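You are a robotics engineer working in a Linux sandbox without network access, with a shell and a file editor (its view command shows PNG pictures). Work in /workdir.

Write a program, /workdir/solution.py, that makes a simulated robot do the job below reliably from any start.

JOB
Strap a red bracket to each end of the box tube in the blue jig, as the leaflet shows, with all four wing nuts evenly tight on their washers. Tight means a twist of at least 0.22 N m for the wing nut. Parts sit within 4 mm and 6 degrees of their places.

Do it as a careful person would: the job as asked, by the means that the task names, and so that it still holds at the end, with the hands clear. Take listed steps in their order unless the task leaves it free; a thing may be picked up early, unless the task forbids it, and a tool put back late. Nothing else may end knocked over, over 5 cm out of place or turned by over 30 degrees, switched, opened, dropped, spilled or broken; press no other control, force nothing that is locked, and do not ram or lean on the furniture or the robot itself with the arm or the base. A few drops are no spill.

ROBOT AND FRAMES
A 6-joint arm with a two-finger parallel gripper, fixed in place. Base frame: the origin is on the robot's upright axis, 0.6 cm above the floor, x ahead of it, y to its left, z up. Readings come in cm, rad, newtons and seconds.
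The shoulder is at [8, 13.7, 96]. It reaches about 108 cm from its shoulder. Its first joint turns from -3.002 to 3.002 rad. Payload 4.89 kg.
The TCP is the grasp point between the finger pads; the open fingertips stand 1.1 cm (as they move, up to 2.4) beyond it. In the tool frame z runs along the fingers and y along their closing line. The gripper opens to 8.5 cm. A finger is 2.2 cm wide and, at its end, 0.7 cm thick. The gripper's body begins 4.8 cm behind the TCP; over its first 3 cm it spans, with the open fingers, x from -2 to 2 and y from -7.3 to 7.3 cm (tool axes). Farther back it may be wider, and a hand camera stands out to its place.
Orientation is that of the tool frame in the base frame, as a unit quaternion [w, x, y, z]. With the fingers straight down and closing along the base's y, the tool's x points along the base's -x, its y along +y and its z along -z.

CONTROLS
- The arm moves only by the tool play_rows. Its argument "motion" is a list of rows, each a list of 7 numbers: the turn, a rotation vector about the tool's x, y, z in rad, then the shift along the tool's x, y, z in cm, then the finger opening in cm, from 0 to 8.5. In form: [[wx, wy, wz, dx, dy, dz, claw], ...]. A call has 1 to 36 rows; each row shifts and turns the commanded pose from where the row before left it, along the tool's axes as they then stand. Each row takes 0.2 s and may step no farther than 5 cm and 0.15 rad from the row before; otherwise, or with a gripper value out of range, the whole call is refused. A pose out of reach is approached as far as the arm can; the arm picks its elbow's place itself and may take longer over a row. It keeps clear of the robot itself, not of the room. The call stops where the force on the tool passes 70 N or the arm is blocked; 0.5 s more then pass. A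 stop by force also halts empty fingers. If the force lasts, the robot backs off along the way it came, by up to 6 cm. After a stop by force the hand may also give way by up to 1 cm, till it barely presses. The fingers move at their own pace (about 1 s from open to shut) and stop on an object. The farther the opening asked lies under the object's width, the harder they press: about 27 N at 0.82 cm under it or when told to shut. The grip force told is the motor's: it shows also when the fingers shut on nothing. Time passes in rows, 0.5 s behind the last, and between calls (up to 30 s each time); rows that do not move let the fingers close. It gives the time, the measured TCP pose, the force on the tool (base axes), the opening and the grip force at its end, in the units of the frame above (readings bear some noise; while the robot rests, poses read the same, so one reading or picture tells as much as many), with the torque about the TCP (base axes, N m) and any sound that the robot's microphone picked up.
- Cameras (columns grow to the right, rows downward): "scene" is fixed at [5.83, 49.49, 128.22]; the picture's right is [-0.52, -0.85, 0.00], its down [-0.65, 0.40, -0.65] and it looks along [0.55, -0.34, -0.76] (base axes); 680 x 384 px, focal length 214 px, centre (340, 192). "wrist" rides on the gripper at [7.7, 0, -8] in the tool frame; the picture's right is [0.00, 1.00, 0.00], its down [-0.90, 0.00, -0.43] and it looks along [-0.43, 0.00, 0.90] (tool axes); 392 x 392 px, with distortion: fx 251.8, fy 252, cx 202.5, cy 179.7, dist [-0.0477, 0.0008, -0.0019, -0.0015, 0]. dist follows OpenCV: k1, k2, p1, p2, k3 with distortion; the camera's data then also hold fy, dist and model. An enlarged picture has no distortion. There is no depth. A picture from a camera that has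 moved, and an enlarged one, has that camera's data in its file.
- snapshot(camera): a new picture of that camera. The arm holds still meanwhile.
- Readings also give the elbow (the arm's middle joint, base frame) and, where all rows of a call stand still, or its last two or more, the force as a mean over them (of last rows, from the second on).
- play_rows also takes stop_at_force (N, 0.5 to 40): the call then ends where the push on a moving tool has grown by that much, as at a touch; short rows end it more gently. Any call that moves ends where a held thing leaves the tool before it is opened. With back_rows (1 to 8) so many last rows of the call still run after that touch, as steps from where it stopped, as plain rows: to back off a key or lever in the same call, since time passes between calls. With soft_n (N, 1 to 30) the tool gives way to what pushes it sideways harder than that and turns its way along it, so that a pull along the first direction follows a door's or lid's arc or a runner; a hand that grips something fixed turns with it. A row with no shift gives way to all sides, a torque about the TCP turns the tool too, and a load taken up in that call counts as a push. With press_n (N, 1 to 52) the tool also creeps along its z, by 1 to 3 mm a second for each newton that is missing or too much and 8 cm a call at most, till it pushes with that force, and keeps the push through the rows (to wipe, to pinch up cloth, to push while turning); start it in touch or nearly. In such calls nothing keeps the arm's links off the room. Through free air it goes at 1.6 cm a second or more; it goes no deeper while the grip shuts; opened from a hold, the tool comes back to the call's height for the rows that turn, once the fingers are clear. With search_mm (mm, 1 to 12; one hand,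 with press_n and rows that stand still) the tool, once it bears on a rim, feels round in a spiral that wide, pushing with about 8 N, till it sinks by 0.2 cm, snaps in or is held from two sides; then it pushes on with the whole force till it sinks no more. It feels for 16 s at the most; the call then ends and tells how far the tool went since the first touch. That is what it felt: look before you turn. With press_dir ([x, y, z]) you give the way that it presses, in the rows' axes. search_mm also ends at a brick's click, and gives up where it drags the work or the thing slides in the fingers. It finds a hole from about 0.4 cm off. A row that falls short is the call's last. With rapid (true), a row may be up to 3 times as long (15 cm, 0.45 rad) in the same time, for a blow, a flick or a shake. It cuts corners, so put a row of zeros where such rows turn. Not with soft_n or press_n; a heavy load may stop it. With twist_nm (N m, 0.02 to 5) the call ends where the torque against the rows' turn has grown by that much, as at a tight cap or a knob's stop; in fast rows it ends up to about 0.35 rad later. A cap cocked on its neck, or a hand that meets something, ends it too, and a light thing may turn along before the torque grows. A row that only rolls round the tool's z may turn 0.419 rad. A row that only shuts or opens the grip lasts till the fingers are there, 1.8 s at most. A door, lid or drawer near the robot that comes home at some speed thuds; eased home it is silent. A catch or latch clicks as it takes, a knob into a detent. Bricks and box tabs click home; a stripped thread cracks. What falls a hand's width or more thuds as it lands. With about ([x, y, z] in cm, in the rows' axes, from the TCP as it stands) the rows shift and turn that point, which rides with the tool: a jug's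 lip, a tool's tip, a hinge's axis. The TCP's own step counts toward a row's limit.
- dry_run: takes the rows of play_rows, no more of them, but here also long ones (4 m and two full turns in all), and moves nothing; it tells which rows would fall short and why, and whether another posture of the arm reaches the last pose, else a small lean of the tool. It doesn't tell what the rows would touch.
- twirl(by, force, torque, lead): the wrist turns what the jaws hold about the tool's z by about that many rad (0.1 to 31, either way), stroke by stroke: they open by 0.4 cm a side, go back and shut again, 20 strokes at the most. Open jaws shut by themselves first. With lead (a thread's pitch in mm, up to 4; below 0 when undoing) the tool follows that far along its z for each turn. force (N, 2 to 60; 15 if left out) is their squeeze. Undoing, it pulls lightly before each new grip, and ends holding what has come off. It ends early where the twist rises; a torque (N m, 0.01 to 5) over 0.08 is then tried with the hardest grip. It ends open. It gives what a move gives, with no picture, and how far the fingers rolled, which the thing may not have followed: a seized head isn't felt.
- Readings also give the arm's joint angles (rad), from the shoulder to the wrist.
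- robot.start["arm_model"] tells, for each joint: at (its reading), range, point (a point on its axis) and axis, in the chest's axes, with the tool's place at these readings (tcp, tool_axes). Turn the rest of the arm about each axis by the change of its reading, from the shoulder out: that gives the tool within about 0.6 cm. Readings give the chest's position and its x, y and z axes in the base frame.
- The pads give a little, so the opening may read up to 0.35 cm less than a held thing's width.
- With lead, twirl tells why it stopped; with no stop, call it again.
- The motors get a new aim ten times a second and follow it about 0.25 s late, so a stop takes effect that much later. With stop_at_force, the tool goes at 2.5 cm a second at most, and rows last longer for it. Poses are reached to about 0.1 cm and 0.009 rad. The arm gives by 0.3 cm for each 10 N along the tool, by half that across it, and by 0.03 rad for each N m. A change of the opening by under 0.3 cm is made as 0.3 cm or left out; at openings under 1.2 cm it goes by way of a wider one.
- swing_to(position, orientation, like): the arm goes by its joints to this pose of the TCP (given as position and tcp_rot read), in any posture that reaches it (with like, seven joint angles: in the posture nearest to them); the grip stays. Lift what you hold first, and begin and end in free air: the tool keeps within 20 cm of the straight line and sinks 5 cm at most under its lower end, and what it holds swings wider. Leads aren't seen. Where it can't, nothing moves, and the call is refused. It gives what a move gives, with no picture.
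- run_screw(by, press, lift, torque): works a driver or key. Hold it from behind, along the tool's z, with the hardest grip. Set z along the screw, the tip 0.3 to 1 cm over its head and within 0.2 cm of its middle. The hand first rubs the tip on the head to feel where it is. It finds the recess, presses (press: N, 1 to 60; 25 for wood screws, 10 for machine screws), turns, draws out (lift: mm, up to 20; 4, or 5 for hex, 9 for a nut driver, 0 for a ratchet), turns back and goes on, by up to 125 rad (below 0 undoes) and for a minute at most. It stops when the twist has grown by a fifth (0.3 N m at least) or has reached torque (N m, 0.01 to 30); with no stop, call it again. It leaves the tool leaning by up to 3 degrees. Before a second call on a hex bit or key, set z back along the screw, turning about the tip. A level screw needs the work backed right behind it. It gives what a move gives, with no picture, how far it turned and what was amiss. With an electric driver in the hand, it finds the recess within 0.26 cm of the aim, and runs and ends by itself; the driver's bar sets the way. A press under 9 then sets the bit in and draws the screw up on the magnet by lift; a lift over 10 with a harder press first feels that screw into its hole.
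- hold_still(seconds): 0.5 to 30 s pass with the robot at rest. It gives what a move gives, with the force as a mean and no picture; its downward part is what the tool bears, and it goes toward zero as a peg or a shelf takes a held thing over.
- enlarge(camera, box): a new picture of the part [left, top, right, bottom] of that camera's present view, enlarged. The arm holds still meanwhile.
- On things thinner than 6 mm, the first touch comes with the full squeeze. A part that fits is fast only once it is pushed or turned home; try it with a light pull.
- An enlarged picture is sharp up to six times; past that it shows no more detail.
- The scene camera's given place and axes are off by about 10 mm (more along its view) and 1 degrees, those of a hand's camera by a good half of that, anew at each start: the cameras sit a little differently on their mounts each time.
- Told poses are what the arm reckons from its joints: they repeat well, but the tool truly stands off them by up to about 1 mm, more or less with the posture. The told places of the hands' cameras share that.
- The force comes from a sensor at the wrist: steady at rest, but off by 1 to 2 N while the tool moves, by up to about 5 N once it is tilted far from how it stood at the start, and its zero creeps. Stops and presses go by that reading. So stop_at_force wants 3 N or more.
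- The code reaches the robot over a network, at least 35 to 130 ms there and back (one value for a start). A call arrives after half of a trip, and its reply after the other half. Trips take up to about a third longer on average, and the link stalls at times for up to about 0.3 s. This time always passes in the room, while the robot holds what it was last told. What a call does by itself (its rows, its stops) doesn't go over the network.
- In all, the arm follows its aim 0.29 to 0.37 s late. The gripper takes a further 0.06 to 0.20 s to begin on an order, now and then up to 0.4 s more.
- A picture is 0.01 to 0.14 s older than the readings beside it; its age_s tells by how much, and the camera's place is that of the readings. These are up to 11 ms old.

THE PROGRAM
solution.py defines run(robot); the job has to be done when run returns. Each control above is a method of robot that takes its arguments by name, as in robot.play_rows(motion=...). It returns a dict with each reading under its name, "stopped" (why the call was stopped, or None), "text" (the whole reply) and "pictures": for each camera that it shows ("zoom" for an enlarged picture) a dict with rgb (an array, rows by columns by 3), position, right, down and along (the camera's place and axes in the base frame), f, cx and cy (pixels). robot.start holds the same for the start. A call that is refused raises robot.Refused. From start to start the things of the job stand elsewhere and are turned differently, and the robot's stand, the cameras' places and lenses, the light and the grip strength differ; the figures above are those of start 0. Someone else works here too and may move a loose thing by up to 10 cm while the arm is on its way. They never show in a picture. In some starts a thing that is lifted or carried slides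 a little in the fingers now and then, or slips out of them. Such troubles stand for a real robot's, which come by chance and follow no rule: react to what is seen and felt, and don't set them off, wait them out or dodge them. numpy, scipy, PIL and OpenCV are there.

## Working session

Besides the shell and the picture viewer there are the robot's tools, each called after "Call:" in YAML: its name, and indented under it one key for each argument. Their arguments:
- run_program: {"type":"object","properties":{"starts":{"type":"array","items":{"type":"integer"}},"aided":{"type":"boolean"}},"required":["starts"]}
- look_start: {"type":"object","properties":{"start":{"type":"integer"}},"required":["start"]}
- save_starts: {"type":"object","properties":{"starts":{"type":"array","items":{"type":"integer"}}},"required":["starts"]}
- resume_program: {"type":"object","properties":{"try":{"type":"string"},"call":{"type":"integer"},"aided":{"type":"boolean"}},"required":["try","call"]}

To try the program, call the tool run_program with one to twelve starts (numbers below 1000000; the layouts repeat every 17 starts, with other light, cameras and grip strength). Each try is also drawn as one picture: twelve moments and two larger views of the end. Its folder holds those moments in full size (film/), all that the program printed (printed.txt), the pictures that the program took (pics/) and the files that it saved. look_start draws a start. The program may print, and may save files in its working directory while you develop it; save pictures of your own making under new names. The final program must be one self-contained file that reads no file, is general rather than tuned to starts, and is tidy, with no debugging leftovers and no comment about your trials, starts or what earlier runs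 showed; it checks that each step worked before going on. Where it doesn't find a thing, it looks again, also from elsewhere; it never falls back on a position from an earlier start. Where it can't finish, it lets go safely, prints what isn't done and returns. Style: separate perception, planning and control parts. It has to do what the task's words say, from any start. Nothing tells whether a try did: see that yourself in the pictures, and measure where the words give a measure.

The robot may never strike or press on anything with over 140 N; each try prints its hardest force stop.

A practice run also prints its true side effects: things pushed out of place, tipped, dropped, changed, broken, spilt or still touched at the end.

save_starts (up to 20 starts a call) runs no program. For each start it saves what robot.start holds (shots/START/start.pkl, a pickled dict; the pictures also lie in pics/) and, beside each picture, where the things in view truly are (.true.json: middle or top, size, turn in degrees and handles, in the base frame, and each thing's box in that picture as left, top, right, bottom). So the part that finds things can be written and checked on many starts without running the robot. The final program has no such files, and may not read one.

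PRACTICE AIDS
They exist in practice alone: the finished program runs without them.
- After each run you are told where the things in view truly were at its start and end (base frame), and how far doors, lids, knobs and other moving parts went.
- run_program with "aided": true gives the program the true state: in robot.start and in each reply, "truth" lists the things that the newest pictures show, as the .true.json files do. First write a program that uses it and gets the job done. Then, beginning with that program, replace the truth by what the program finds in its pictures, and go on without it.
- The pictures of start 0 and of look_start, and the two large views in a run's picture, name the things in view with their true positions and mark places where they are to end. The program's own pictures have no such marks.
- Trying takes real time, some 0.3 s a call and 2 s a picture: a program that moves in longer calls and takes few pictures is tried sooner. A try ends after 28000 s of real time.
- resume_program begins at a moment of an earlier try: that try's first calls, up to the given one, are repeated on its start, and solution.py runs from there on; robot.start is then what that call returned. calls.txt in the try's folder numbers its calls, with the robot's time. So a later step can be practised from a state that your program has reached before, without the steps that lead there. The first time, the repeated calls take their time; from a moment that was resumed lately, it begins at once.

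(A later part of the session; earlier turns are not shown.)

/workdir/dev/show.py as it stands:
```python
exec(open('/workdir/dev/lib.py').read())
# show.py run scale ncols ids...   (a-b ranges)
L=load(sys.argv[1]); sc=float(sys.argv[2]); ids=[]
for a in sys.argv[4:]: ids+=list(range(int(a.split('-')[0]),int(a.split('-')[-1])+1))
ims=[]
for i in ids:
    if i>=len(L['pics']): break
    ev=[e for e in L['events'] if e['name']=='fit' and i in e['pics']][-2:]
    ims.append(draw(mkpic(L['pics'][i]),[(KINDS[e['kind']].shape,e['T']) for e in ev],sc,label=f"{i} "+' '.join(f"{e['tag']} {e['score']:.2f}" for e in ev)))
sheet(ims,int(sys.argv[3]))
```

```bash
cd /workdir && cat src/g2_grasp.py
```

```text
class Grasps:
    """All the ways to hold a kind of part: tool poses in the part's frame, and the room that the hand takes."""

    PLAY = 0.5      # the least by which the fingers open wider than the part

    def __init__(self, kind):
        rows = []
        for pinch in kind.pinches:
            line, width = pinch.line, pinch.width
            room, shut = hand_boxes(width + self.PLAY, width), hand_boxes(width + 0.3)
            first = np.cross(line, np.cross(line, EZ if abs(line[2]) < 0.9 else EY))
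            ways = [rot(line * k * math.pi / 18) @ first for k in range(36)] if pinch.approach is None else [pinch.approach]
            for z, side, (x, depth) in itertools.product(ways, (1, -1), pinch.places):
                R = frame_zx(z, np.cross(side * line, z))
                G = pose(R, pinch.middle - R @ (x, 0, fingertip(width) - depth))
                covered = pinch.second is None or (pinch.second @ z < 0 and abs(x + pinch.second @ R[:, 0]) < 0.9)
                if kind.round or (covered and shut.at(G).clearance(kind.shape.boxes, 0.5) > -0.1 * (pinch.second is not None)):
                    rows.append((room.at(G), G, width, pinch.cost + 0.1 / depth + 0.1 / (1.1 - abs(x)), pinch.firm, pinch.sag))
        hands, *columns = zip(*rows)
        self.poses, self.width, self.cost, self.firm, self.sag = map(np.array, columns)
        self.hands, self.count = Boxes.join(hands), len(hands[0].middle)
        self.reach = np.array([fingertip(width) - 0.3 for width in self.width])

    def boxes(self, index):
        return self.hands[(np.reshape(index, (-1, 1)) * self.count + np.arange(self.count)).ravel()]


@dataclass
class Hop:
    """One pick and place."""
    grasp: np.ndarray       # the tool's pose in the part's frame
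    width: float            # the part's width there
    target: np.ndarray      # where the part goes
    sag: float              # how far it may swing down on the way
    last: bool = False      # whether the target is a goal rather than a halt
    tips: bool = False      # whether the part is tipped upright before it is lifted
    rough: bool = False     # whether the grasp is a makeshift, on faces that may slope


class Planner:
    """Finds the grasps, and the halts for changing them, that bring a part to a goal."""

    HOP_COST = 2.0
    # A halt needs wider margins than the place where a part is, since it never comes to lie quite as planned.
    AT_START, AT_GOAL, AT_HALT = (-0.06, 0.01, 0.04), (0.01, 0.01, 0.04), (0.01, 0.25, 0.1)

    def __init__(self, kinematics, world):
        self.kin, self.world = kinematics, world
        self._grasps = {}

    def grasps(self, kind):
        if kind not in self._grasps:
            self._grasps[kind] = Grasps(kind)
        return self._grasps[kind]

    def free_spots(self, thing, count, keep_clear=()):
        """Roomy places for a thing, some way apart, towards the bench's front; for what may tumble, not at its edge."""
        world, radius = self.world, max(3.5, thing.shape.radius)
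        enough, from_edge = (1.2, 14) if thing.kind.small else (3.0, 0 if thing.kind is STRAP else 20)
        local = np.array(list(itertools.product(np.arange(-46, 28, 1.5), BENCH[0, 1] + radius + np.arange(1.6, 24, 1.1))))
        spots = apply(world.jig, np.column_stack([local, np.full(len(local), -PLATE)]))
        others = Boxes.join([world.obstacles(thing)[1:], Boxes.around([square(spot, 7) for spot in keep_clear])])
        room = others.distance(spots + 0.4 * EZ) - radius
        detour = np.linalg.norm(spots - thing.middle, axis=1) + np.abs(local[:, 0])
        merit = np.minimum(room, enough) - 0.02 * detour - 0.12 * np.abs(local[:, 1] - BENCH[0, 1] - from_edge)
        chosen = []
        for k in np.argsort(-merit):
            if room[k] > -0.25 * radius and len(chosen) < count and all(norm(spots[k] - s) > 9 for s in chosen):
                chosen.append(spots[k])
        return chosen

    def lay_outs(self, thing, rests, spots, headings=12):
        """(cost, pose) for the thing lying free at these spots."""
        others, first = self.world.obstacles(thing)[1:], azimuth(self.world.jig[:3, 0])
        poses = [(cost, thing.shape.resting(rot(EZ * (first + 2 * math.pi * k / headings)) @ R, spot, spot[2]))
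                 for spot in spots for R, cost in rests if cost is not None for k in range(headings)]
        return [(cost, T) for cost, T in poses if thing.shape.boxes.at(T).clearance(others) > 0.7]

    def _rough_costs(self, grasps, T):
        """The least that each grasp can cost with the part at T, going by the tool's tilt and its reach."""
        tools = T @ grasps.poses
        z, tcp = tools[:, :3, 2], tools[:, :3, 3]
        tilt = np.arccos(np.clip(-z[:, 2], -1, 1))
        tip = tcp[:, 2] + grasps.reach * z[:, 2] - 1.1 * np.abs(tools[:, 2, 0]) - (grasps.width / 2 + 1) * np.abs(tools[:, 2, 1])
        wrist = np.linalg.norm(tcp - self.kin.hand * z - self.kin.base, axis=1)
        possible = (tilt < rad(78)) & (tip > self.world.bench) & (wrist < self.kin.upper + self.kin.fore + self.kin.link)
        return np.where(possible, 0.15 * tilt + 0.5 * tilt ** 2 + 0.3 * tilt ** 4, np.inf)

    def _true_costs(self, thing, T, rough, margins):
        """The rough costs, with what nearness to obstacles and to the joints' limits adds to them.

        margins are the least gaps to the floor and to other things, and the least angle left to the joints.
        """
        grasps, obstacles = self.grasps(thing.kind), self.world.obstacles(thing)
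        costs, index, joints = np.full(len(rough), np.inf), [], []
        for k in np.nonzero(np.isfinite(rough))[0]:
            tool = T @ grasps.poses[k]
            q = self.kin.inverse(tool)
            if q is not None and self.kin.inverse(shifted(tool, 8 * EZ)) is not None:
                index.append(k)
                joints.append(q)
        if not index:
            return costs
        hands, joints = grasps.boxes(index).at(T), np.array(joints)
        floors = self.world.supports(apply(T, thing.shape.middle), thing)
        below = hands.gaps(obstacles[floors], 0.1).reshape(len(index), -1).min(1)
        beside = hands.gaps(obstacles[~floors], 0.6).reshape(len(index), -1).min(1)
        spare = np.minimum(joints - self.kin.limits[:, 0], self.kin.limits[:, 1] - joints).min(1)
        for k, q, low, near, left in zip(index, joints, below, beside, spare):
            if np.greater((low, near, left), margins).all() and self.kin.boxes(q).clearance(obstacles, 0.6) > 0.3:
                costs[k] = rough[k] + 3 * (0.6 - near) ** 2 + 2 * max(0.0, 0.3 - left) + 5 * max(0.0, -low)
        return costs

    def next_hop(self, thing, goals, spots, firm=True):
        """The first hop of the cheapest way to one of the goals, given as (cost, pose), with halts at these spots.

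        None if there is no way.
        """
        grasps = self.grasps(thing.kind)
        stations = [(np.inf, thing.pose), *goals, *self.lay_outs(thing, thing.kind.rests, spots)]
        fees = np.array([fee + sum(np.abs(T - halt).max() < 0.6 for halt in thing.halts) for fee, T in stations])
        is_goal = np.isin(np.arange(len(stations)), 1 + np.arange(len(goals)))
        costs = np.array([self._rough_costs(grasps, T) for _, T in stations], np.float32)
        if firm:
            costs[np.ix_(is_goal, ~grasps.firm)] = np.inf
        costs[0] += self._miss_costs(thing, thing.pose @ grasps.poses)
        checked = set()
        while True:
            way = self._cheapest_way(costs, grasps.cost + self.HOP_COST, fees, is_goal)
            if way is None:
                return None
            fresh = [s for s in (0, way[-1][1], *(s for _, s in way)) if s not in checked]
            if not fresh:
                g, s = way[0]
                DEV("plan", thing.kind.name, len(checked), "checked;", [(round(math.degrees(math.acos(-(stations[a][1] @ grasps.poses[k])[2, 2] * .99999))), round(math.degrees(math.acos(-(stations[b][1] @ grasps.poses[k])[2, 2] * .99999))), float(grasps.width[k]), round(float(costs[a, k] + costs[b, k] + grasps.cost[k] + fees[b]), 1)) for a, (k, b) in zip([0] + [x for _, x in way], way)])  # DEV
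                return Hop(grasps.poses[g], float(grasps.width[g]), stations[s][1], float(grasps.sag[g]),
                           bool(is_goal[s] and firm), bool(grasps.firm[g] and self._needs_tipping(thing, thing.pose)))
            s, T = fresh[0], stations[fresh[0]][1]
            margins = self.AT_START if s == 0 else self.AT_GOAL if is_goal[s] else self.AT_HALT
            costs[s] = self._true_costs(thing, T, costs[s], margins)
            for P in thing.kind.tipped_up(T, (1, 0.66, 0.33)) if self._needs_tipping(thing, T) else []:
                tipping = np.where(grasps.firm & np.isfinite(self._rough_costs(grasps, P)), costs[s], np.inf)
                costs[s, grasps.firm] = self._true_costs(thing, P, tipping, margins)[grasps.firm]
            checked.add(s)

    @staticmethod
    def _needs_tipping(thing, T):
        """A strap that is lifted by a level bolt swings round it, so it is stood up on the bench first."""
        return thing.kind is STRAP and T[2, 2] < 0.9

    def hop_to_stand(self, nut, keep_clear=()):
        """The next hop towards having a nut upright in the open; it may be let go askew, as it rights itself."""
        for count in (2, 5):
            spots = self.free_spots(nut, count, keep_clear)
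            goals = [(2 * up + 4 * tilt ** 2, nut.shape.resting(T[:3, :3] @ rot(EX * tilt), T[:3, 3], T[2, 3] + up))
                     for _, T in self.lay_outs(nut, NUT.rests[:1], spots) if self._leaves_hub_free(nut, T)
                     for tilt in (0, 0.25, -0.25, 0.45, -0.45) for up in (0, 0.4)]
            hop = self.next_hop(nut, goals, spots, firm=False)
            if hop:
                return hop
        return None

    def hop_aside(self, thing):
        """A hop that takes a thing out into the open, or None."""
        if thing.kind is NUT:
            return self.hop_to_stand(thing)
        return self.next_hop(thing, self.lay_outs(thing, thing.kind.rests, self.free_spots(thing, 4)), [], firm=False)

    def _leaves_hub_free(self, nut, T):
        """Whether a nut that stands at T can be taken by its hub, even when the brackets are in their places."""
        grasps = self.grasps(NUT)
        space = Space(self.kin, Boxes.join([self.world.obstacles(nut)[1:], ASSEMBLY.at(self.world.jig)]), HUB + 1)
        return any(space.clearance(T @ grasp) > 0.4 for grasp in grasps.poses[grasps.firm])

    def rough_hop(self, thing):
        """A hop that takes a thing by whatever the fingers can get at, and carries it to a free spot as it hangs."""
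        obstacles, points = self.world.obstacles(thing), apply(thing.pose, thing.shape.filling())
        outward, options = azimuth(thing.middle - self.kin.base), []
        leans = [(0, 0)] + [(tilt, side) for tilt in (0.25, 0.4, 0.55, 0.7, 0.9) for side in np.linspace(-1.6, 1.6, 9)]
        for centre, (tilt, side), roll in itertools.product([thing.middle, *thing.boxes.middle], leans, range(24)):
            R = frame_zx(heading(outward + side) * math.sin(tilt) - EZ * math.cos(tilt), heading(roll * math.pi / 12))
            for cost, width, place in self._rough_pinches((points - centre) @ R):
                tool = pose(R, centre + R @ place)
                cost += tilt + 0.1 * norm(centre - thing.middle) + self._miss_costs(thing, tool[None])[0]
                options.append((cost, width, tool))
        targets = self.lay_outs(thing, [(thing.kind.toppled(thing.pose[:3, :3]), 0)], self.free_spots(thing, 4))
        for _, width, tool in sorted(options, key=lambda option: option[0]):
            space, grasp = Space(self.kin, obstacles, width + Grasps.PLAY), inv(thing.pose) @ tool
            way_in = all(space.clearance(shifted(tool, -back * tool[:3, 2])) > 0.05 for back in (0, 1.5, 5))
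            if way_in and space.front.at(tool).distance(points).min() > 0.1:
                for _, T in targets:
                    if space.clearance(shifted(T @ grasp, 2 * EZ)) > 1:
                        DEV("rough hop", thing.kind.name, width, tool[:3, 2])  # DEV
                        return Hop(grasp, width, T, min(7.0, thing.shape.radius - 1), rough=True)
        return None

    def shove(self, thing):
        """A push with the shut fingertips that gives a thing more room, as (tool pose, its shift, the thing's), or None."""
        points, obstacles = apply(thing.pose, thing.shape.filling()), self.world.obstacles(thing)
        low, space, moves = points[:, 2].min(), Space(self.kin, obstacles, 0.0), []
        walls = obstacles[obstacles.tops() > low + 0.4].grown(-0.2)
        for turn in azimuth(thing.pose[:3, 0]) + np.arange(16) * math.pi / 8 if low < self.world.bench + 2.5 else []:
            rooms = [np.minimum(walls.distance(points[::5] + far * heading(turn)), 3.0) for far in range(7)]
            moves += [(rooms[far].mean() - rooms[0].mean(), far * heading(turn)) for far in (2, 4, 6)
                      if np.min(rooms[1:far + 1]) > 0 and self.world.on_bench(thing.middle + far * heading(turn), 5.0)]
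        for gain, shift in sorted(moves, key=lambda move: -move[0]):
            stroke = shift + 0.45 * unit(shift)
            for tool in self._behind(points, unit(shift), space.front) if gain > 0.12 else []:
                path = [shifted(tool, share * stroke + up * EZ) for up in (0, 4) for share in np.linspace(0, 1, 7)]
                if all(space.clearance(T) > 0.04 for T in path):
                    DEV("rough shove", thing.kind.name, gain, shift @ self.world.jig[:3, :3], tool[:3, 2], tool[2, 3] - fingertip(0) - low)  # DEV
                    return tool, stroke, shift
        return None

    def _behind(self, points, way, hand):
        """Yields tool poses from which the fingertips soon meet a body when they go this way."""
        low, middle = points[:, 2].min(), points.mean(0)
        outward, across = unit((middle - self.kin.base) * (1, 1, 0)), np.cross(EZ, way)
        for lean, height, side, x in itertools.product((0 * way, 0.5 * way, 0.5 * outward, outward), (0.45, 0.06, 1.3, 2.2),
                                                       (0, 0.6, -0.6, 1.2, -1.2), (across, -across, way, -way)):
            R, tip = frame_zx(lean - EZ, x), np.append(middle[:2], low + height + 0.9 * norm(lean)) + side * across
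            met = points[(np.abs((points - tip) @ across) < 0.6) & (points[:, 2] > tip[2] + 0.1 + 0.1 * height)]
            if len(met):
                tool = pose(R, tip + way * ((met - tip) @ way).min() - R[:, 2] * fingertip(0))
                for back in np.arange(1.0, 4.1, 0.3):
                    if hand.at(shifted(tool, -back * way)).distance(points[::2]).min() > 0.3:
                        yield shifted(tool, -back * way)
                        break

    @staticmethod
    def _rough_pinches(points):
        """Yields (cost, width, place of the TCP) for pinches on a body whose points are given in the tool's axes."""
        points = points[np.abs(points[:, 0]) < 1.4]
        for depth in (0.7, 0.35, 0.0, -0.35):
            between = points[(np.abs(points[:, 0]) < 1.1) & (points[:, 2] < depth)]
            if len(between) > 8:
                left, right = between[between[:, 1].argmin()], between[between[:, 1].argmax()]
                width, bite = right[1] - left[1], depth - between[:, 2].min()
                flare = np.ptp(points[points[:, 2] < depth + 0.3, 1]) - width
                if width < 7.5:
                    yield (angle_between(right - left, EY) + 0.5 / bite + 2 * flare + 0.1 * width, width,
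                           (0, (left + right)[1] / 2, depth - fingertip(width)))

    @staticmethod
    def _miss_costs(thing, tools):
        """What these tool poses cost extra for being like ones that have failed, or for meeting a washer's flats alike."""
        costs, lines = np.zeros(len(tools)), np.arctan2(tools[:, 1, 1], tools[:, 0, 1])
        for miss in thing.misses:
            costs += 1.5 * ((tools[:, :3, :3] * miss[:3, :3]).sum((1, 2)) > 2.8)
            costs += 2.0 * (thing.kind is WASHER) * (np.abs(wrap(lines - azimuth(miss[:3, 1]), math.pi / 4)) < rad(7.5))
        return costs

    @staticmethod
    def _cheapest_way(costs, grasp_fees, fees, is_goal):
        """(grasp, station) pairs that lead from station 0 to a goal in three hops at most."""
        ahead, layers, best, hops = np.where(is_goal, fees, np.inf), [], np.inf, 0
        while len(layers) < 3 and best > (len(layers) + 1) * grasp_fees.min():
            arriving = costs + ahead[:, None].astype(np.float32)
            leaving = costs + (arriving.min(0) + grasp_fees).astype(np.float32)
            layers.append((leaving, arriving))
            if leaving[0].min() < best:
                best, hops = leaving[0].min(), len(layers)
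            ahead = np.where(is_goal, np.inf, leaving.min(1) + fees)
        way, station = [], 0
        for leaving, arriving in layers[:hops][::-1]:
            grasp = int(leaving[station].argmin())
            station = int(arriving[:, grasp].argmin())
            way.append((grasp, station))
        return way or None
```

```bash
cd /workdir && cat src/i2_handle.py
```

```text
class Handler:
    """Picks things up and puts them down."""

    def __init__(self, pilot, eye):
        self.pilot, self.eye, self.arm, self.world = pilot, eye, pilot.arm, pilot.world
        self.last = None        # the thing taken last
        self.origin = None      # the tool's pose as it took that thing
        self.width = 0.0        # the fingers' opening on that thing

    def _opening_for(self, tool, width, thing):
        """How far the fingers may open around a thing without meeting anything else."""
        others = self.world.obstacles(thing)[1:]
        least = min(0.2, finger_boxes(width + Grasps.PLAY).at(tool).clearance(others) - 0.01)
        return next(min(8.5, width + play) for play in (1.8, 1.4, 1.0, 0.75, Grasps.PLAY)
                    if finger_boxes(width + play).at(tool).clearance(others) > least)

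    def _standoff(self, tool, opening):
        """A pose from which the open hand can go straight to the tool pose."""
        space = Space(self.arm.kin, self.world.obstacles(), opening)
        return shifted(tool, 5 * space.way_out(tool, -tool[:3, 2], unit(EZ - tool[:3, 1] * tool[2, 1])))

    def pick(self, thing, hop, exactly):
        """Takes a thing and lifts it. With exactly, it has to sit in the fingers as planned."""
        arm, tool = self.arm, thing.pose @ hop.grasp
        opening = self._opening_for(tool, hop.width, thing)
        thing.misses.append(tool)
        if not self.pilot.travel(self._standoff(tool, opening)):
            arm.grip(opening)
            if not self.pilot.travel(self._standoff(tool, opening)):
                raise Setback(f"no clear way to the {thing.kind.name}")
        self.world.disturb(thing.boxes, 0.6)
        if len(thing.misses) == 1 and not self._still_there(thing):
            raise Setback(f"the {thing.kind.name} has been moved")
        arm.grip(opening)
        low = finger_boxes(hop.width).at(tool).lowest() - self.world.floor(thing.middle, thing) < 0.2
        self.world.disturb(thing.boxes, 0.6, BOARDS if low else ())
        tool = self._reach_round(thing, tool, low)
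        self._squeeze(thing, hop.width, low, hop.rough or (thing.kind is NUT and not exactly))
        DEV("gripped", arm.opening, "of", hop.width, arm.squeeze, "F", arm.force, "off", (inv(tool) @ arm.pose)[:3, 3])  # DEV
        if gap(arm.pose, tool)[0] > 0.7 or not self._has_got(thing, hop.width, low, exactly):
            arm.grip(opening)
            raise Setback(f"the fingers did not get the {thing.kind.name}")
        off = (inv(tool) @ arm.pose)[:3, 3] * (1, 0, 1)
        self.pilot.held, self.pilot.hold = thing, shifted(inv(hop.grasp), -off)
        self.last, self.origin, self.width = thing, arm.pose, arm.opening
        if (hop.tips and self._tip_up(thing)) or self._lift(hop.sag):
            raise Setback(f"the {thing.kind.name} is caught on something")
        self.check_hold(exactly)

    def _has_got(self, thing, width, low, exactly):
        """Whether the opening tells of a sound grip. A washer that is taken off the floor stays in only by two flats."""
        opening = self.arm.opening
        if thing.kind is WASHER and low and width > 2 and len(thing.misses) < 9:
            return abs(opening - WASHER_FLATS) < 0.028
        return opening > self.arm.claw + 0.12 and (not exactly or -0.2 - 0.15 * thing.kind.round < opening - width < 0.14)

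    def _lift(self, sag):
        """Lifts the held thing, aslant if something hangs over the hand. Tells if something got in the way."""
        arm = self.arm
        way = self.pilot.space().way_out(arm.aim, EZ, -arm.aim[:3, 2])
        return arm.feel(shifted(arm.aim, 1.4 * way), 25, 0.0) or bool(arm.line(shifted(arm.aim, (2.6 + sag) * way), 1.5))

    def _squeeze(self, thing, width, low, gently):
        """Shuts the fingers on a thing; step by step, and no harder than needed, where it could spring out."""
        arm, start, steps = self.arm, self.arm.pose, np.arange(width + 0.22, -0.32, -0.32)
        if gently:
            for asked in steps:
                arm.grip(asked)
                held = arm.squeeze > 14 and arm.opening > asked + (0.2 if thing.kind.small else 0.6)
                if held or gap(arm.pose, start)[0] > 0.8:
                    return
        elif thing.kind is WASHER or (low and width > 2):
            for asked in steps[:4]:
                arm.grip(asked)
        if thing.kind is not WASHER:
            arm.grip(0)

    def _tip_up(self, thing):
        """Turns the held thing upright where it lies. Tells if something got in the way."""
        arm, hold = self.arm, self.pilot.hold
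        poses = thing.kind.tipped_up(arm.pose @ hold, eased(16))
        stopped = arm.play([T @ inv(hold) for T in poses], stop_at_force=25)
        self.origin = arm.pose
        return bool(stopped)

    def _still_there(self, thing):
        picture, screens = self.eye.frame(apply(thing.pose, thing.shape.corners)), self.world.obstacles(thing)[1:]
        T, score = fit(thing.shape, thing.pose, [picture], NEAR, FLAT, screens)
        DEV_fit("last look", thing, T, score, [picture], self.world)  # DEV
        hidden = picture.edges(thing.shape, thing.pose, screens)[1].sum() < 20
        across = norm(np.cross(apply(T, thing.shape.middle) - thing.middle, unit(thing.middle - picture.eye)))
        return hidden or (score > (0.9 if thing.kind.small else 0.72) * thing.kind.sure and across < 0.26)

    def _reach_round(self, thing, tool, low):
        """Brings the open fingers round a thing; if it lies low, they feel for the floor. Gives the pose taken.

        On a washer they have to scrape along the floor.
        """
        arm = self.arm
        if low:
            height = finger_boxes(arm.claw).at(tool).lowest() - self.world.floor(thing.middle, thing)
            touched = arm.feel(shifted(tool, 0.3 * EZ), slow=0.1) or arm.feel(shifted(tool, -(height + 0.3) * EZ), 3.0, 1.0)
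            short = (arm.pose[2, 3] - tool[2, 3] + height) * touched
            DEV("touch floor", touched, short, "height", height)  # DEV
            if short < 0.2 or short < height + 0.1:
                tool = shifted(tool, short * (short < 0.2) * EZ)
                arm.line(shifted(tool, -0.08 * (thing.kind is WASHER) * EZ))
                return tool
        elif not arm.feel(tool) or gap(arm.pose, tool)[0] < 0.15:
            return tool
        raise Setback(f"the fingers met something on their way round the {thing.kind.name}")

    def shove(self, thing, tool, stroke, shift):
        """Pushes a thing along with the shut fingertips."""
        arm = self.arm
        arm.grip(0)
        if not self.pilot.travel(shifted(tool, 4 * EZ)):
            raise Setback(f"no clear way to the {thing.kind.name}")
        self.world.disturb(thing.boxes, 1.5, PARTS + BOARDS)
        if arm.feel(tool) and gap(arm.pose, tool)[0] > 0.15:
            raise Setback(f"the fingers met something on their way behind the {thing.kind.name}")
        arm.feel(shifted(tool, stroke), 12.0, 0.0)
        thing.pose = shifted(thing.pose, shift * min(1.0, gap(arm.pose, tool)[0] / norm(stroke)))
        arm.line(shifted(arm.aim, -0.4 * unit(stroke)))
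        arm.line(shifted(arm.aim, 5 * EZ), 1.5)

    def holding(self):
        return self.arm.opening > max(self.arm.claw + 0.12, 0.3 * self.width)

    def check_hold(self, exactly):
        """Makes sure that the thing is still held. With exactly, looks how it sits: it may have slid or swung."""
        thing, arm = self.pilot.held, self.arm
        if not self.holding():
            raise Setback(f"the {thing.kind.name} slipped out of the fingers")
        if exactly:
            picture = self.eye.frame(apply(arm.pose @ self.pilot.hold, thing.shape.corners), 0.9)
            pinch = picture.tool @ pose(None, EZ * (fingertip(arm.opening) - 0.4))
            thing.pose = picture.tool @ self.pilot.hold
            T, score = fit_in_hand(thing, picture, pinch)
            DEV_fit("in hand", thing, T, score, [picture], self.world, pinch)  # DEV
            DEV("weight", arm.force[2], arm.squeeze)  # DEV
            if score < 0.9 * thing.kind.sure:
                raise Setback(f"the {thing.kind.name} does not sit in the fingers as it should")
            thing.pose, self.pilot.hold = T, inv(picture.tool) @ T

    def bring(self, target, height, exactly):
        """Carries the held thing to that height over a target pose."""
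        arm, pilot, over = self.arm, self.pilot, shifted(target, height * EZ)
        tool = over @ inv(pilot.hold)
        if not any(pilot.travel(shifted(tool, above * EZ)) for above in (0, 2, 4)):
            raise Setback(f"no clear way for the {pilot.held.kind.name}")
        for _ in range(3):
            self.check_hold(exactly)
            tool = over @ inv(pilot.hold)
            if Space(arm.kin, self.world.obstacles(pilot.held), arm.opening).clearance(tool) < 0.1:
                raise Setback(f"the {pilot.held.kind.name} has swung too far in the fingers")
            shift, turn = gap(arm.aim, tool)
            if exactly or shift > 0.5:
                arm.settle(tool)
            if shift < 0.5 and turn < 0.06:
                break

    def offers(self, play):
        """Offsets with which to offer a part to its seat; its place is least sure across the closing line."""
        along = unit(self.arm.pose[:3, 1] * (1, 1, 0))
        steps = ((0, 0), (1, 0), (-1, 0), (0, 0.9), (0, -0.9), (2, 0), (-2, 0), (3, 0), (-3, 0))
        return [play * (a * np.cross(along, EZ) + b * along) for a, b in steps]

    def lower(self, target, force, beyond, slow):
        """Lowers the held thing until it bears on something; gives its height over the target then."""
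        self.arm.feel(shifted(target, -beyond * EZ) @ inv(self.pilot.hold), force, slow)
        height = (self.arm.pose @ self.pilot.hold)[2, 3] - target[2, 3]
        DEV("height", height, "lateral", ((self.arm.pose @ self.pilot.hold)[:3, 3] - target[:3, 3]) @ self.world.jig[:3, :2], "F", self.arm.force, self.arm.torque, self.arm.opening)  # DEV
        if not self.holding():
            raise Setback(f"the {self.pilot.held.kind.name} was pushed out of the fingers")
        return height

    def lay(self, hop):
        """Puts the held thing down in the open."""
        self.bring(hop.target, 2.5 + hop.sag, False)
        self.arm.feel(shifted(self.arm.aim, -(4 + hop.sag) * EZ), 4.0, 2.3)
        self.pilot.held.misses.clear()
        self.pilot.held.halts.append(hop.target)
        self.release()

    def insert(self, target, seat):
        """Lowers the held thing into its seat and lets go."""
        self.bring(target, seat.entry, True)
        height = None
        for offset in self.offers(seat.play):
            if height is not None:
                height = max(height, 0.6) + 0.5
                self.arm.line(shifted(target, offset + height * EZ) @ inv(self.pilot.hold))
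                self.check_hold(True)
                self.arm.settle(shifted(target, offset + height * EZ) @ inv(self.pilot.hold))
            beyond = 0.0 if seat.drop else 0.4 + Arm.GIVE * seat.push
            height = self.lower(shifted(target, offset), seat.push, beyond, seat.entry)
            if (height < 0.22 and self._is_level(target)) if seat.drop else height < 0.4:
                return self.release()
        raise Setback(f"the {seat.name} would not go into its place")

    def _is_level(self, target):
        """Whether the held thing has come down evenly; one that has met a bolt's tip swings in the fingers."""
        self.check_hold(True)
        thing = self.pilot.held
        corners = apply(thing.pose, thing.shape.corners)
        return corners[:, 2].max() - apply(target, thing.shape.corners)[:, 2].max() < 0.28 + 0.04 * thing.shape.radius

    def release(self):
        """Lets go and draws the hand back."""
        thing, arm = self.pilot.held, self.arm
        thing.pose, self.pilot.held = arm.pose @ self.pilot.hold, None
        self.world.disturb(thing.boxes, 0.4)
        arm.grip(self._opening_for(arm.pose, arm.opening + 0.1, thing))
        self.withdraw()

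    def withdraw(self):
        self.arm.line(self._standoff(self.arm.pose, self.arm.opening), 1.5)

    def recover(self):
        """After a setback: puts back what the hand holds, notes what it has lost, and gets it clear."""
        arm, pilot, thing = self.arm, self.pilot, self.pilot.held
        arm.rest(1.0)
        arm.aim = arm.pose
        self.world.disturb(hand_boxes(arm.opening).at(arm.pose), 1.5)
        if thing is not None and self.holding():
            if gap(arm.pose, self.origin)[0] > 2:
                arm.line(shifted(arm.aim, 2 * EZ), 1.0)
                pilot.travel(shifted(self.origin, 3 * EZ))
            arm.feel(shifted(arm.aim, EZ * (self.world.bench - arm.aim[2, 3])), 5.0, 50)
            self.release()
        elif thing is not None:
            pilot.held = None
            self.world.note_fall(thing, arm.pose @ pilot.hold)
        for _ in range(3):
            if pilot.space().clearance(arm.aim) < 1:
                self.withdraw()
```

```bash
cd /workdir && ls runs/043_start9 && grep -n "=====" runs/043_start9/log.txt | sed -n 10,14p; awk '/===== left bracket 1130/,/===== left bracket 1193/' runs/043_start9/log.txt | cut -c1-260 | head -50
```

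```text
calls.txt
film
film.png
log.pkl
log.txt
pics
printed.txt
solution.py
191:[154|452] ===== left bracket 925.400
196:[157|464] ===== left bracket 956.000
204:[163|483] ===== left bracket 999.900
213:[172|508] ===== left bracket 1066.400
222:[181|533] ===== left bracket 1129.600
```

```bash
cd /workdir && sed -n 186,240p runs/043_start9/log.txt | cut -c1-280; sed -n 528,560p runs/043_start9/calls.txt | cut -c1-200
```

```text
[151|446] recognise batten board <lambda> 0.458
[151|446] at rest 0.458 0.458 dz -0.000 turn 0.000
[151|446] examine batten board 0.46 at [-23.45   1.26  -0.2 ] tilt 0.0 moved [ 0.04 -0.02  0.  ] [-0.   0.  -2.8] | truth-fit [-0.03 -0.09  2.11] tilt 0
[151|446] state 13 t 916.400 real 1497 cpu 385
[154|452] examine tube 0.67 at [-0.06  0.02  3.26] tilt 0.5 moved [ 0.01  0.03 -0.03] [ 0.5  0.  -0.1] | truth-fit [-0.01 -0.07 -0.05] tilt 0
[154|452] ===== left bracket 925.400
[157|458] at rest 0.602 0.596 dz -0.028 turn 0.001
[157|458] examine strap 0.60 at [-9.35 -0.02  3.68] tilt 0.0 moved [-0.01  0.03 -0.  ] [-0.  0. -0.] | truth-fit [ 0.01 -0.04  0.04] tilt 0
[157|458] rough shove bracket 0.600 [-0.579 -5.972  0.   ] [-0. -0. -1.] 1.300
[157|464] state 14 t 956.000 real 1533 cpu 391
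[157|464] ===== left bracket 956.000
[160|471] at rest 0.715 0.704 dz -0.006 turn 0.007
[160|471] examine bracket 0.71 at [-24.27  -4.93   2.3 ] tilt 180.0 moved [-0.41  0.11 -0.  ] [ 0.   0.  -4.2] | truth-fit [-0.09  0.01  0.01] tilt 90
[163|477] recognise batten board <lambda> 0.461
[163|477] at rest 0.461 0.461 dz 0.000 turn 0.000
[163|477] examine batten board 0.46 at [-23.45   1.27  -0.2 ] tilt 0.0 moved [-0.    0.01 -0.  ] [ 0. -0.  0.] | truth-fit [-0.03 -0.09  2.11] tilt 0
[163|477] rough shove bracket 0.579 [-1.018 -5.913  0.   ] [-0. -0. -1.] 0.060
[163|483] state 15 t 999.900 real 1587 cpu 400
[163|483] ===== left bracket 999.900
[166|490] recognise bracket lying 0.687
[166|490] examine bracket 0.69 at [-24.9   -8.36   2.17] tilt 172.2 moved [ 0.38  2.42 -0.13] [ 7.8 -0.5  0.1] | truth-fit [-0.08 -0.04 -0.06] tilt 89
[169|496] examine bracket 0.75 at [-24.91  -8.39   2.19] tilt 172.1 moved [-0.01 -0.03  0.02] [ 0.  -0.1 -0. ] | truth-fit [-0.07 -0.01 -0.08] tilt 89
[172|502] recognise batten board <lambda> 0.496
[172|502] at rest 0.496 0.496 dz -0.000 turn 0.000
[172|502] examine batten board 0.50 at [-23.46   1.21  -0.2 ] tilt 0.0 moved [-0.   -0.06  0.  ] [-0.  0.  0.] | truth-fit [-0.03 -0.03  2.11] tilt 0
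[172|502] rough shove bracket 0.777 [-1.018 -5.913  0.   ] [-0. -0. -1.] 1.300
[172|508] state 16 t 1066.400 real 1681 cpu 425
[172|508] ===== left bracket 1066.400
[175|515] recognise bracket lying 0.671
[175|515] examine bracket 0.67 at [-25.44 -11.96   1.89] tilt 174.6 moved [ 0.49  2.34 -0.3 ] [-2.4  0.4  0.6] | truth-fit [-0.04 -0.09 -0.08] tilt 90
[178|521] examine bracket 0.66 at [-25.42 -11.96   1.86] tilt 174.5 moved [ 0.02 -0.   -0.04] [ 0.  -0.1  0. ] | truth-fit [-0.07 -0.08 -0.04] tilt 90
[181|527] recognise batten board <lambda> 0.455
[181|527] at rest 0.455 0.455 dz -0.000 turn 0.000
[181|527] examine batten board 0.46 at [-23.47   1.15  -0.2 ] tilt 0.0 moved [-0.02 -0.06 -0.  ] [ 0. -0. -0.] | truth-fit [-0.01  0.03  2.11] tilt 0
[181|527] rough shove bracket 0.292 [-0.316 -1.975  0.   ] [-0. -0. -1.] 1.300
[181|533] state 17 t 1129.600 real 1746 cpu 448
[181|533] ===== left bracket 1129.600
[184|540] recognise bracket lying 0.667
[184|540] examine bracket 0.67 at [-25.43 -11.97   1.86] tilt 174.6 moved [0.31 1.96 0.  ] [-0.1  0.2  0. ] | truth-fit [-0.06 -0.08 -0.05] tilt 90
[187|546] examine bracket 0.66 at [-25.43 -11.96   1.86] tilt 174.5 moved [-0.    0.01  0.  ] [ 0.1 -0.2 -0.1] | truth-fit [-0.05 -0.08 -0.05] tilt 90
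[190|552] recognise batten board <lambda> 0.452
[190|552] at rest 0.452 0.452 dz -0.000 turn 0.000
[190|552] examine batten board 0.45 at [-23.47   1.13  -0.2 ] tilt 0.0 moved [ 0.   -0.01 -0.  ] [-0.  0.  0.] | truth-fit [-0.02  0.04  2.11] tilt 0
[190|552] rough shove bracket 0.291 [-0.316 -1.975  0.   ] [-0. -0. -1.] 1.300
[190|558] state 18 t 1193.400 real 1824 cpu 472
[190|558] ===== left bracket 1193.400
[193|565] recognise bracket lying 0.672
[193|565] examine bracket 0.67 at [-25.43 -11.95   1.87] tilt 174.7 moved [0.3  1.91 0.01] [-0.1  0.2  0. ] | truth-fit [-0.05 -0.09 -0.06] tilt 90
[196|571] examine bracket 0.66 at [-25.42 -11.96   1.84] tilt 174.5 moved [ 0.02 -0.01 -0.03] [ 0.2 -0.2 -0. ] | truth-fit [-0.06 -0.09 -0.03] tilt 90
[199|577] recognise batten board <lambda> 0.456
[199|577] at rest 0.456 0.456 dz -0.000 turn 0.000
[199|577] examine batten board 0.46 at [-23.46   1.14  -0.2 ] tilt 0.0 moved [0.   0.01 0.  ] [ 0. -0.  0.] | truth-fit [-0.02  0.03  2.11] tilt 0
[199|577] rough shove bracket 0.292 [-0.316 -1.975  0.   ] [-0. -0. -1.] 1.300
[199|583] state 19 t 1259.300 real 1919 cpu 498
[199|583] ===== left bracket 1259.300
528 1117.0 s play_rows
529 1120.0 s play_rows
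530 1124.3 s play_rows
531 1126.9 s play_rows
532 1127.9 s play_rows
533 1129.6 s play_rows
534 1132.0 s play_rows
535 1134.0 s play_rows
536 1134.0 s enlarge
537 1137.3 s play_rows
538 1137.4 s enlarge
539 1139.8 s play_rows
540 1139.8 s enlarge
541 1146.2 s play_rows
542 1146.3 s enlarge
543 1148.7 s play_rows
544 1148.8 s enlarge
545 1151.6 s play_rows
546 1151.7 s enlarge
547 1154.7 s play_rows
548 1154.8 s enlarge
549 1157.2 s play_rows
550 1157.3 s enlarge
551 1160.7 s play_rows
552 1160.8 s enlarge
553 1180.8 s play_rows
554 1183.8 s play_rows
555 1188.1 s play_rows
556 1190.7 s play_rows
557 1191.7 s play_rows
558 1193.4 s play_rows
559 1195.8 s play_rows
560 1197.8 s play_rows
```

```bash
cd /workdir && python dev/show.py 043_start9 1.0 3 181 182 183 184 185 186 2>&1 | tail -3
```

```text
(no output)
```

View /workdir/v/a.png

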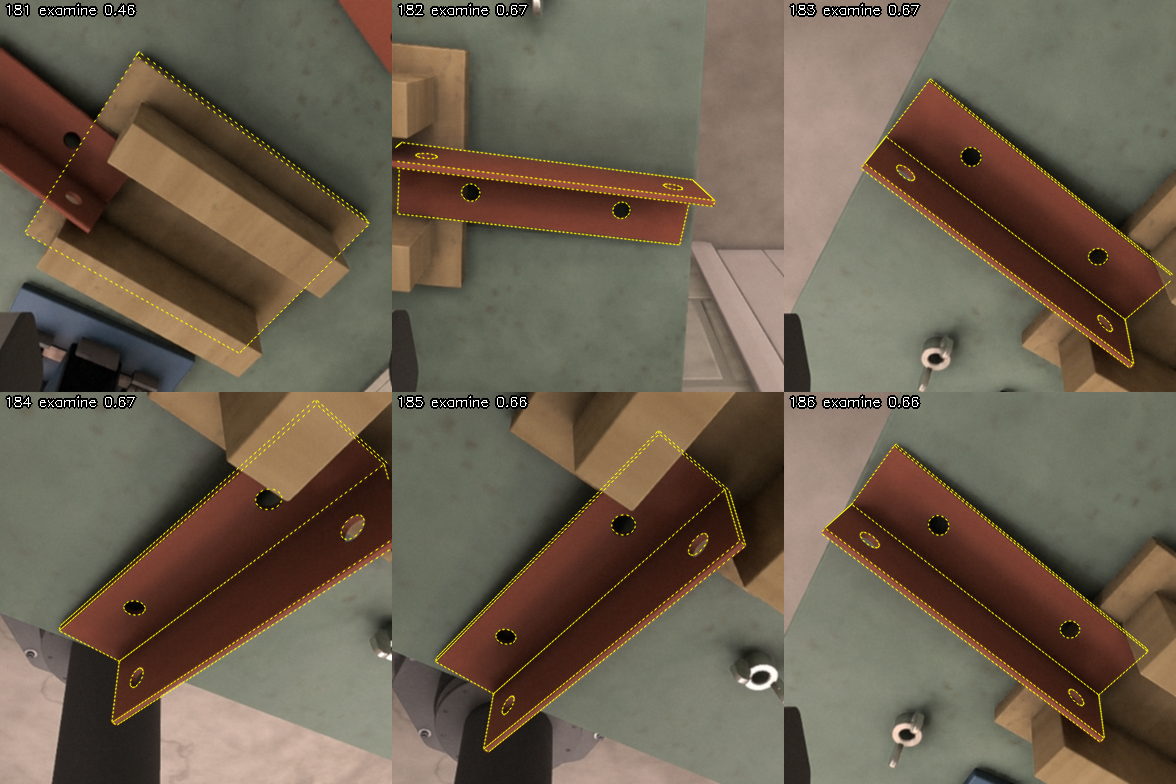

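```bash
cd /workdir && cat dev/t_a.py | head -40; sed -n 1,200p src/f_kin.py; cat src/g1_route.py
```

```text
exec(open('/workdir/dev/lib.py').read())
GG={}
for run,k in (('040_start15',19),('042_start5',16),('042_start14',17)):
    L,S,W,kin=state_of(run,k); P=Planner(kin,W); P._grasps=GG
    job=Job.__new__(Job); job.world,job.planner=W,P
    seat=leaflet_seats()[[s is not None for s in S['seats']].index(False)]
    for th in W.loose(BRACKET):
        th.misses=[]
        for i in range(4):
            T=inv(W.jig)@th.pose; t=time.time(); h=job.plan(th,seat)
            print(run,k,apply(inv(W.jig),th.middle).round(1),T[2,:3].round(2),'hop',h and apply(inv(W.jig),h.target[:3,3]).round(),round(time.time()-t))
            if h: break
            t=time.time(); s=P.shove(th); print('   shove',s is not None,round(time.time()-t))
            if s is None: break
            th.pose=shifted(th.pose,s[2])
# ======================================================================
# Planning: the arm's kinematics and the room it takes up
# ======================================================================

def fingertip(opening):
    """How far the fingertips stand beyond the TCP; they swing on an arc."""
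    return math.sqrt(5.7 ** 2 - (opening / 2 - 0.55) ** 2) - 3.27


def finger_boxes(opening, sweep=None):
    """The two fingers in the tool frame; with sweep, all the room they take on the way to that opening."""
    other = opening if sweep is None else sweep
    y0, y1, z = min(opening, other) / 2, max(opening, other) / 2, max(fingertip(opening), fingertip(other))
    return Boxes.around(mirrored(block((-1.1, 1.1), (y0, y1 + 0.75), (z - 3.8, z)), "y")
                        + mirrored(block((-0.9, 0.9), (y1 + 0.7, y1 + 1.25), (z - 3.8, z - 0.6)), "y"))


def knuckle_boxes(opening):
    y, z = opening / 2, fingertip(opening)
    return Boxes.around(mirrored(block((-1.5, 1.5), (y, y + 3.2), (z - 6.0, z - 3.8)), "y")
                        + mirrored(block((-2, 2), (0.6 * y, max(6.3, y + 3.1)), (-10.5, z - 5.6)), "y")
                        + [block((-2, 2), (-3, 3), (-10.5, -4.8))])


HAND_BODY = Boxes.join([
    Boxes.around([block((-3.8, 3.8), (-3.8, 3.8), (-19, -8.6)), block((-5.7, -3), (-1.5, 1.5), (-12.3, -7.7)),
                  block((3, 8), (-0.8, 0.8), (-12.5, -9))]),
    Boxes.around([block((-1.7, 1.7), (-2.2, 2.2), (-3.0, 0.5))]).at(pose(rot(EY * -0.443), (7.7, 0, -7.9)))])


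def hand_boxes(opening, sweep=None):
    return Boxes.join([finger_boxes(opening, sweep), knuckle_boxes(opening).grown(0.15), HAND_BODY.grown(0.4)])


class Kinematics:
    """Closed-form kinematics of the six-joint arm in its elbow-up, wrist-out posture."""

    JOINTS = [0, 1, 3, 4, 5, 6]
    # Balls (middle, radius) that enclose the hand with room to spare.
    BALLS = np.array([(0, 0, -20, 6.3), (0, 0, -13, 7), (0, 4, -6, 6), (0, -4, -6, 6), (0, 0, 0, 8), (8, 0, -9, 6)])

    def __init__(self, start):
        model = start["arm_model"]
        point = np.array(model["point"])[self.JOINTS]
        sideways = heading(model["at"][0] + math.pi / 2)
        self.base = point[0] + start["chest position"]
        self.limits = np.array(model["range"])[self.JOINTS] + (0.06, -0.06)
        self.limits[2, 0], self.limits[4] = 0.25, (0.3, 2.8)
        self.upper = norm(np.cross(point[2] - point[1], sideways))
        self.fore = norm(np.cross(point[3] - point[2], sideways))
        self.offset = (point[4] - point[0]) @ sideways
        along = np.array(model["tool_axes"])[:, 2]
        self.link = norm(np.cross(model["tcp"] - point[4], along))
        self.hand = (model["tcp"] - point[4]) @ along
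        self.bodies = [Boxes.around(pieces).grown(0.8) for pieces in (
            [block((-4, 4), (-4.5, 5), (0, self.fore + 4))],
            [block((-4, 4), (-5, self.offset + 4), (-4, 4)),
             block((-5.8, self.link), (self.offset - 4, self.offset + 4), (-4, 4))],
            [block((-3.9, 3.9), (-3.9, 3.9), (-self.hand - 5.8, -19))])]

    def _frames(self, q):
        """Frames at the elbow, the wrist's first joint and the tool."""
        turn = rot(EZ * q[0])
        elbow = pose(turn @ rot(EY * (q[1] + q[2])), self.base + turn @ rot(EY * q[1]) @ EZ * self.upper)
        wrist = pose(turn @ rot(EY * (q[1] + q[2] - q[3])), apply(elbow, EZ * self.fore))
        R = wrist[:3, :3] @ rot(EX * (math.pi / 2 - q[4])) @ np.diag([-1.0, 1, -1]) @ rot(EZ * q[5])
        return elbow, wrist, pose(R, apply(wrist, (self.link, self.offset, 0)) + R[:, 2] * self.hand)

    def forward(self, q):
        return self._frames(q)[2]

    def inverse(self, T, strict=True):
        """The joint angles for a tool pose, or None if it is out of reach or cramped; unless strict, the nearest ones then."""
        z = T[:3, 2]
        centre = T[:3, 3] - self.hand * z - self.base
        radius = math.hypot(centre[0], centre[1])
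        if strict and radius < 2 * self.offset:
            return None
        swing = azimuth(centre) - math.asin(self.offset / max(radius, self.offset))
        out, sideways = heading(swing), heading(swing + math.pi / 2)
        pitch = math.atan2(-z @ out, -z[2])
        link = out * math.cos(pitch) - EZ * math.sin(pitch)
        r, h = (centre - self.link * link) @ out, centre[2] - self.link * link[2]
        cosine = (r * r + h * h - self.upper ** 2 - self.fore ** 2) / (2 * self.upper * self.fore)
        if strict and abs(cosine) > 1:
            return None
        elbow = math.acos(max(-1.0, min(1.0, cosine)))
        shoulder = math.atan2(r, h) - math.atan2(self.fore * math.sin(elbow), self.upper + self.fore * math.cos(elbow))
        roll = math.atan2(link @ T[:3, 1], -link @ T[:3, 0])
        q = np.array([swing, shoulder, elbow, shoulder + elbow - pitch, angle_between(z, sideways), roll])
        if not strict:
            return q
        within = ((q > self.limits[:, 0]) & (q < self.limits[:, 1])).all()
        off_pedestal = min(r, centre @ out) > 30 or min(h, centre[2]) > 10
        return q if within and off_pedestal and self._off_forearm(T, out, shoulder, r * out + h * EZ) else None

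    def _off_forearm(self, T, out, shoulder, wrist):
        """Whether the hand is well clear of the forearm; if it is not, the arm changes its posture unbidden."""
        elbow = self.upper * (math.sin(shoulder) * out + math.cos(shoulder) * EZ)
        along, balls = (wrist - elbow) / self.fore, apply(T, self.BALLS[:, :3]) - self.base - elbow
        apart = balls - np.minimum(balls @ along, self.fore)[:, None] * along
        return bool(((apart ** 2).sum(1) > (self.BALLS[:, 3] + 5.3) ** 2).all())

    def boxes(self, q):
        """The forearm and the wrist."""
        return Boxes.join([body.at(T) for body, T in zip(self.bodies, self._frames(q))])


def eased(steps):
    """Shares of the way, row by row, for a move that is so many full steps long."""
    count = math.ceil(steps + 1.0) if steps > 0.3 else 1
    k = np.arange(count)
    speed = np.minimum(1, (np.minimum(k, k[::-1]) + 1) / 2)
    return np.cumsum(speed) / speed.sum()


class Space:
    """The free room for the arm, with its fingers at some opening and perhaps a load (boxes in the tool frame)."""

    def __init__(self, kinematics, obstacles, opening, load=None):
        self.kin, self.obstacles = kinematics, obstacles
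        self.front = Boxes.join([hand_boxes(opening)] + ([] if load is None else [load]))

    def clearance(self, T, most=2.0):
        """The least gap to the obstacles with the tool at T, or -inf if T is out of reach."""
        q = self.kin.inverse(T)
        if q is None:
            return -math.inf
        return Boxes.join([self.front.at(T), self.kin.boxes(q)]).clearance(self.obstacles, most)

    def way_out(self, T, first, last):
        """A direction in which the tool can leave T, as near to the first as may be; failing that, the least cramped."""
        enough = min(0.2, self.clearance(T) - 0.03)
        ways = [unit((1 - share) * first + share * last) for share in (0.0, 0.3, 0.6, 1.0)]
        return max(ways, key=lambda way: min(enough, *(self.clearance(shifted(T, 0.5 * k * way)) for k in range(1, 11))))

    def leg(self, A, B, step):
        """Poses from A to B: straight for the TCP, while the wrist turns the way its joints allow."""
        qa, qb = self.kin.inverse(A, strict=False), self.kin.inverse(B, strict=False)

        def along(s):
            return pose(self.kin.forward(qa + s * (qb - qa))[:3, :3], (1 - s) * A[:3, 3] + s * B[:3, 3])

        marks = [along(s)[:3, :3] for s in np.linspace(0, 1, 7)]
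        turn = 6 * max(norm(rotvec(a.T @ b) * (1, 1, 0.5)) for a, b in itertools.pairwise(marks))
        return [along(s) for s in eased(max(gap(A, B)[0] / step, turn / (0.032 * step)))]

    def route(self, A, B, step, cruise, berth):
        """Poses along a clear way from A to B, or None.

        Away from its ends it keeps above the height cruise, and gives all things that berth.
        """
        ends = [(T, max(-1.0, self.clearance(T)) - 0.1, self.front.at(T).lowest()) for T in (A, B)]

        def clear(T):
            needed = min(berth, *(room + 0.15 * gap(T, end)[0] for end, room, _ in ends))
            level = min(cruise, *(low - 2 + 0.5 * norm((T - end)[:2, 3]) for end, _, low in ends))
            return (self.front.at(T).lowest() > level and self.clearance(T) >= needed) or np.dot(gap(T, A), (1, 10)) < 0.5

        def raised(T, level, inward):
            return shifted(T, EZ * max(0.0, level - T[2, 3]) - inward * unit((T[:3, 3] - self.kin.base) * (1, 1, 0)))

        def hanging(T):
            q = self.kin.inverse(T, strict=False)
            return pose(self.kin.forward([*q[:3], q[1] + q[2], math.pi / 2, q[5]])[:3, :3], T[:3, 3])

        top = max(A[2, 3], B[2, 3])
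        arches = [[raised(A, top + up, a), raised(B, top + up, b)] for up in (0, 4, 9, 16, 26)
                  for a, b in ((0, 0), (3, 3), (0, 12), (12, 0), (12, 12), (25, 25))]
        for way in [[], *arches, *([a, hanging(a), hanging(b), b] for a, b in arches)]:
            poses = []
            for a, b in itertools.pairwise([A, *way, B]):
                leg = self.leg(a, b, step) if max(gap(a, b)) > 1e-3 else []
                if not all(map(clear, leg[::-1])):
                    break
                poses += leg
            else:
                if all(clear(blend(a, b, 0.5)) for a, b in itertools.pairwise([A, *poses])):
                    return poses or [B]
        return None

    def viewpoints(self, mount, target, distances, elevations, azimuths, start):
        """Clear tool poses that aim the camera at the target, those nearest to start first."""
        q0, found = self.kin.inverse(start, strict=False), []
        for rank, (distance, elevation) in enumerate(itertools.product(distances, elevations)):
            for turn in azimuths:
                way = heading(turn) * math.cos(elevation) - EZ * math.sin(elevation)
                T = pose(frame_zx(way, np.cross(EZ, heading(turn))), target - distance * way) @ inv(mount)
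                if self.clearance(T) > 1.5:
                    found.append((0.5 * rank + np.abs(self.kin.inverse(T) - q0) @ (1, 1, 1, 1, 1, 0.5), T))
        return [T for _, T in sorted(found, key=lambda entry: entry[0])]
```

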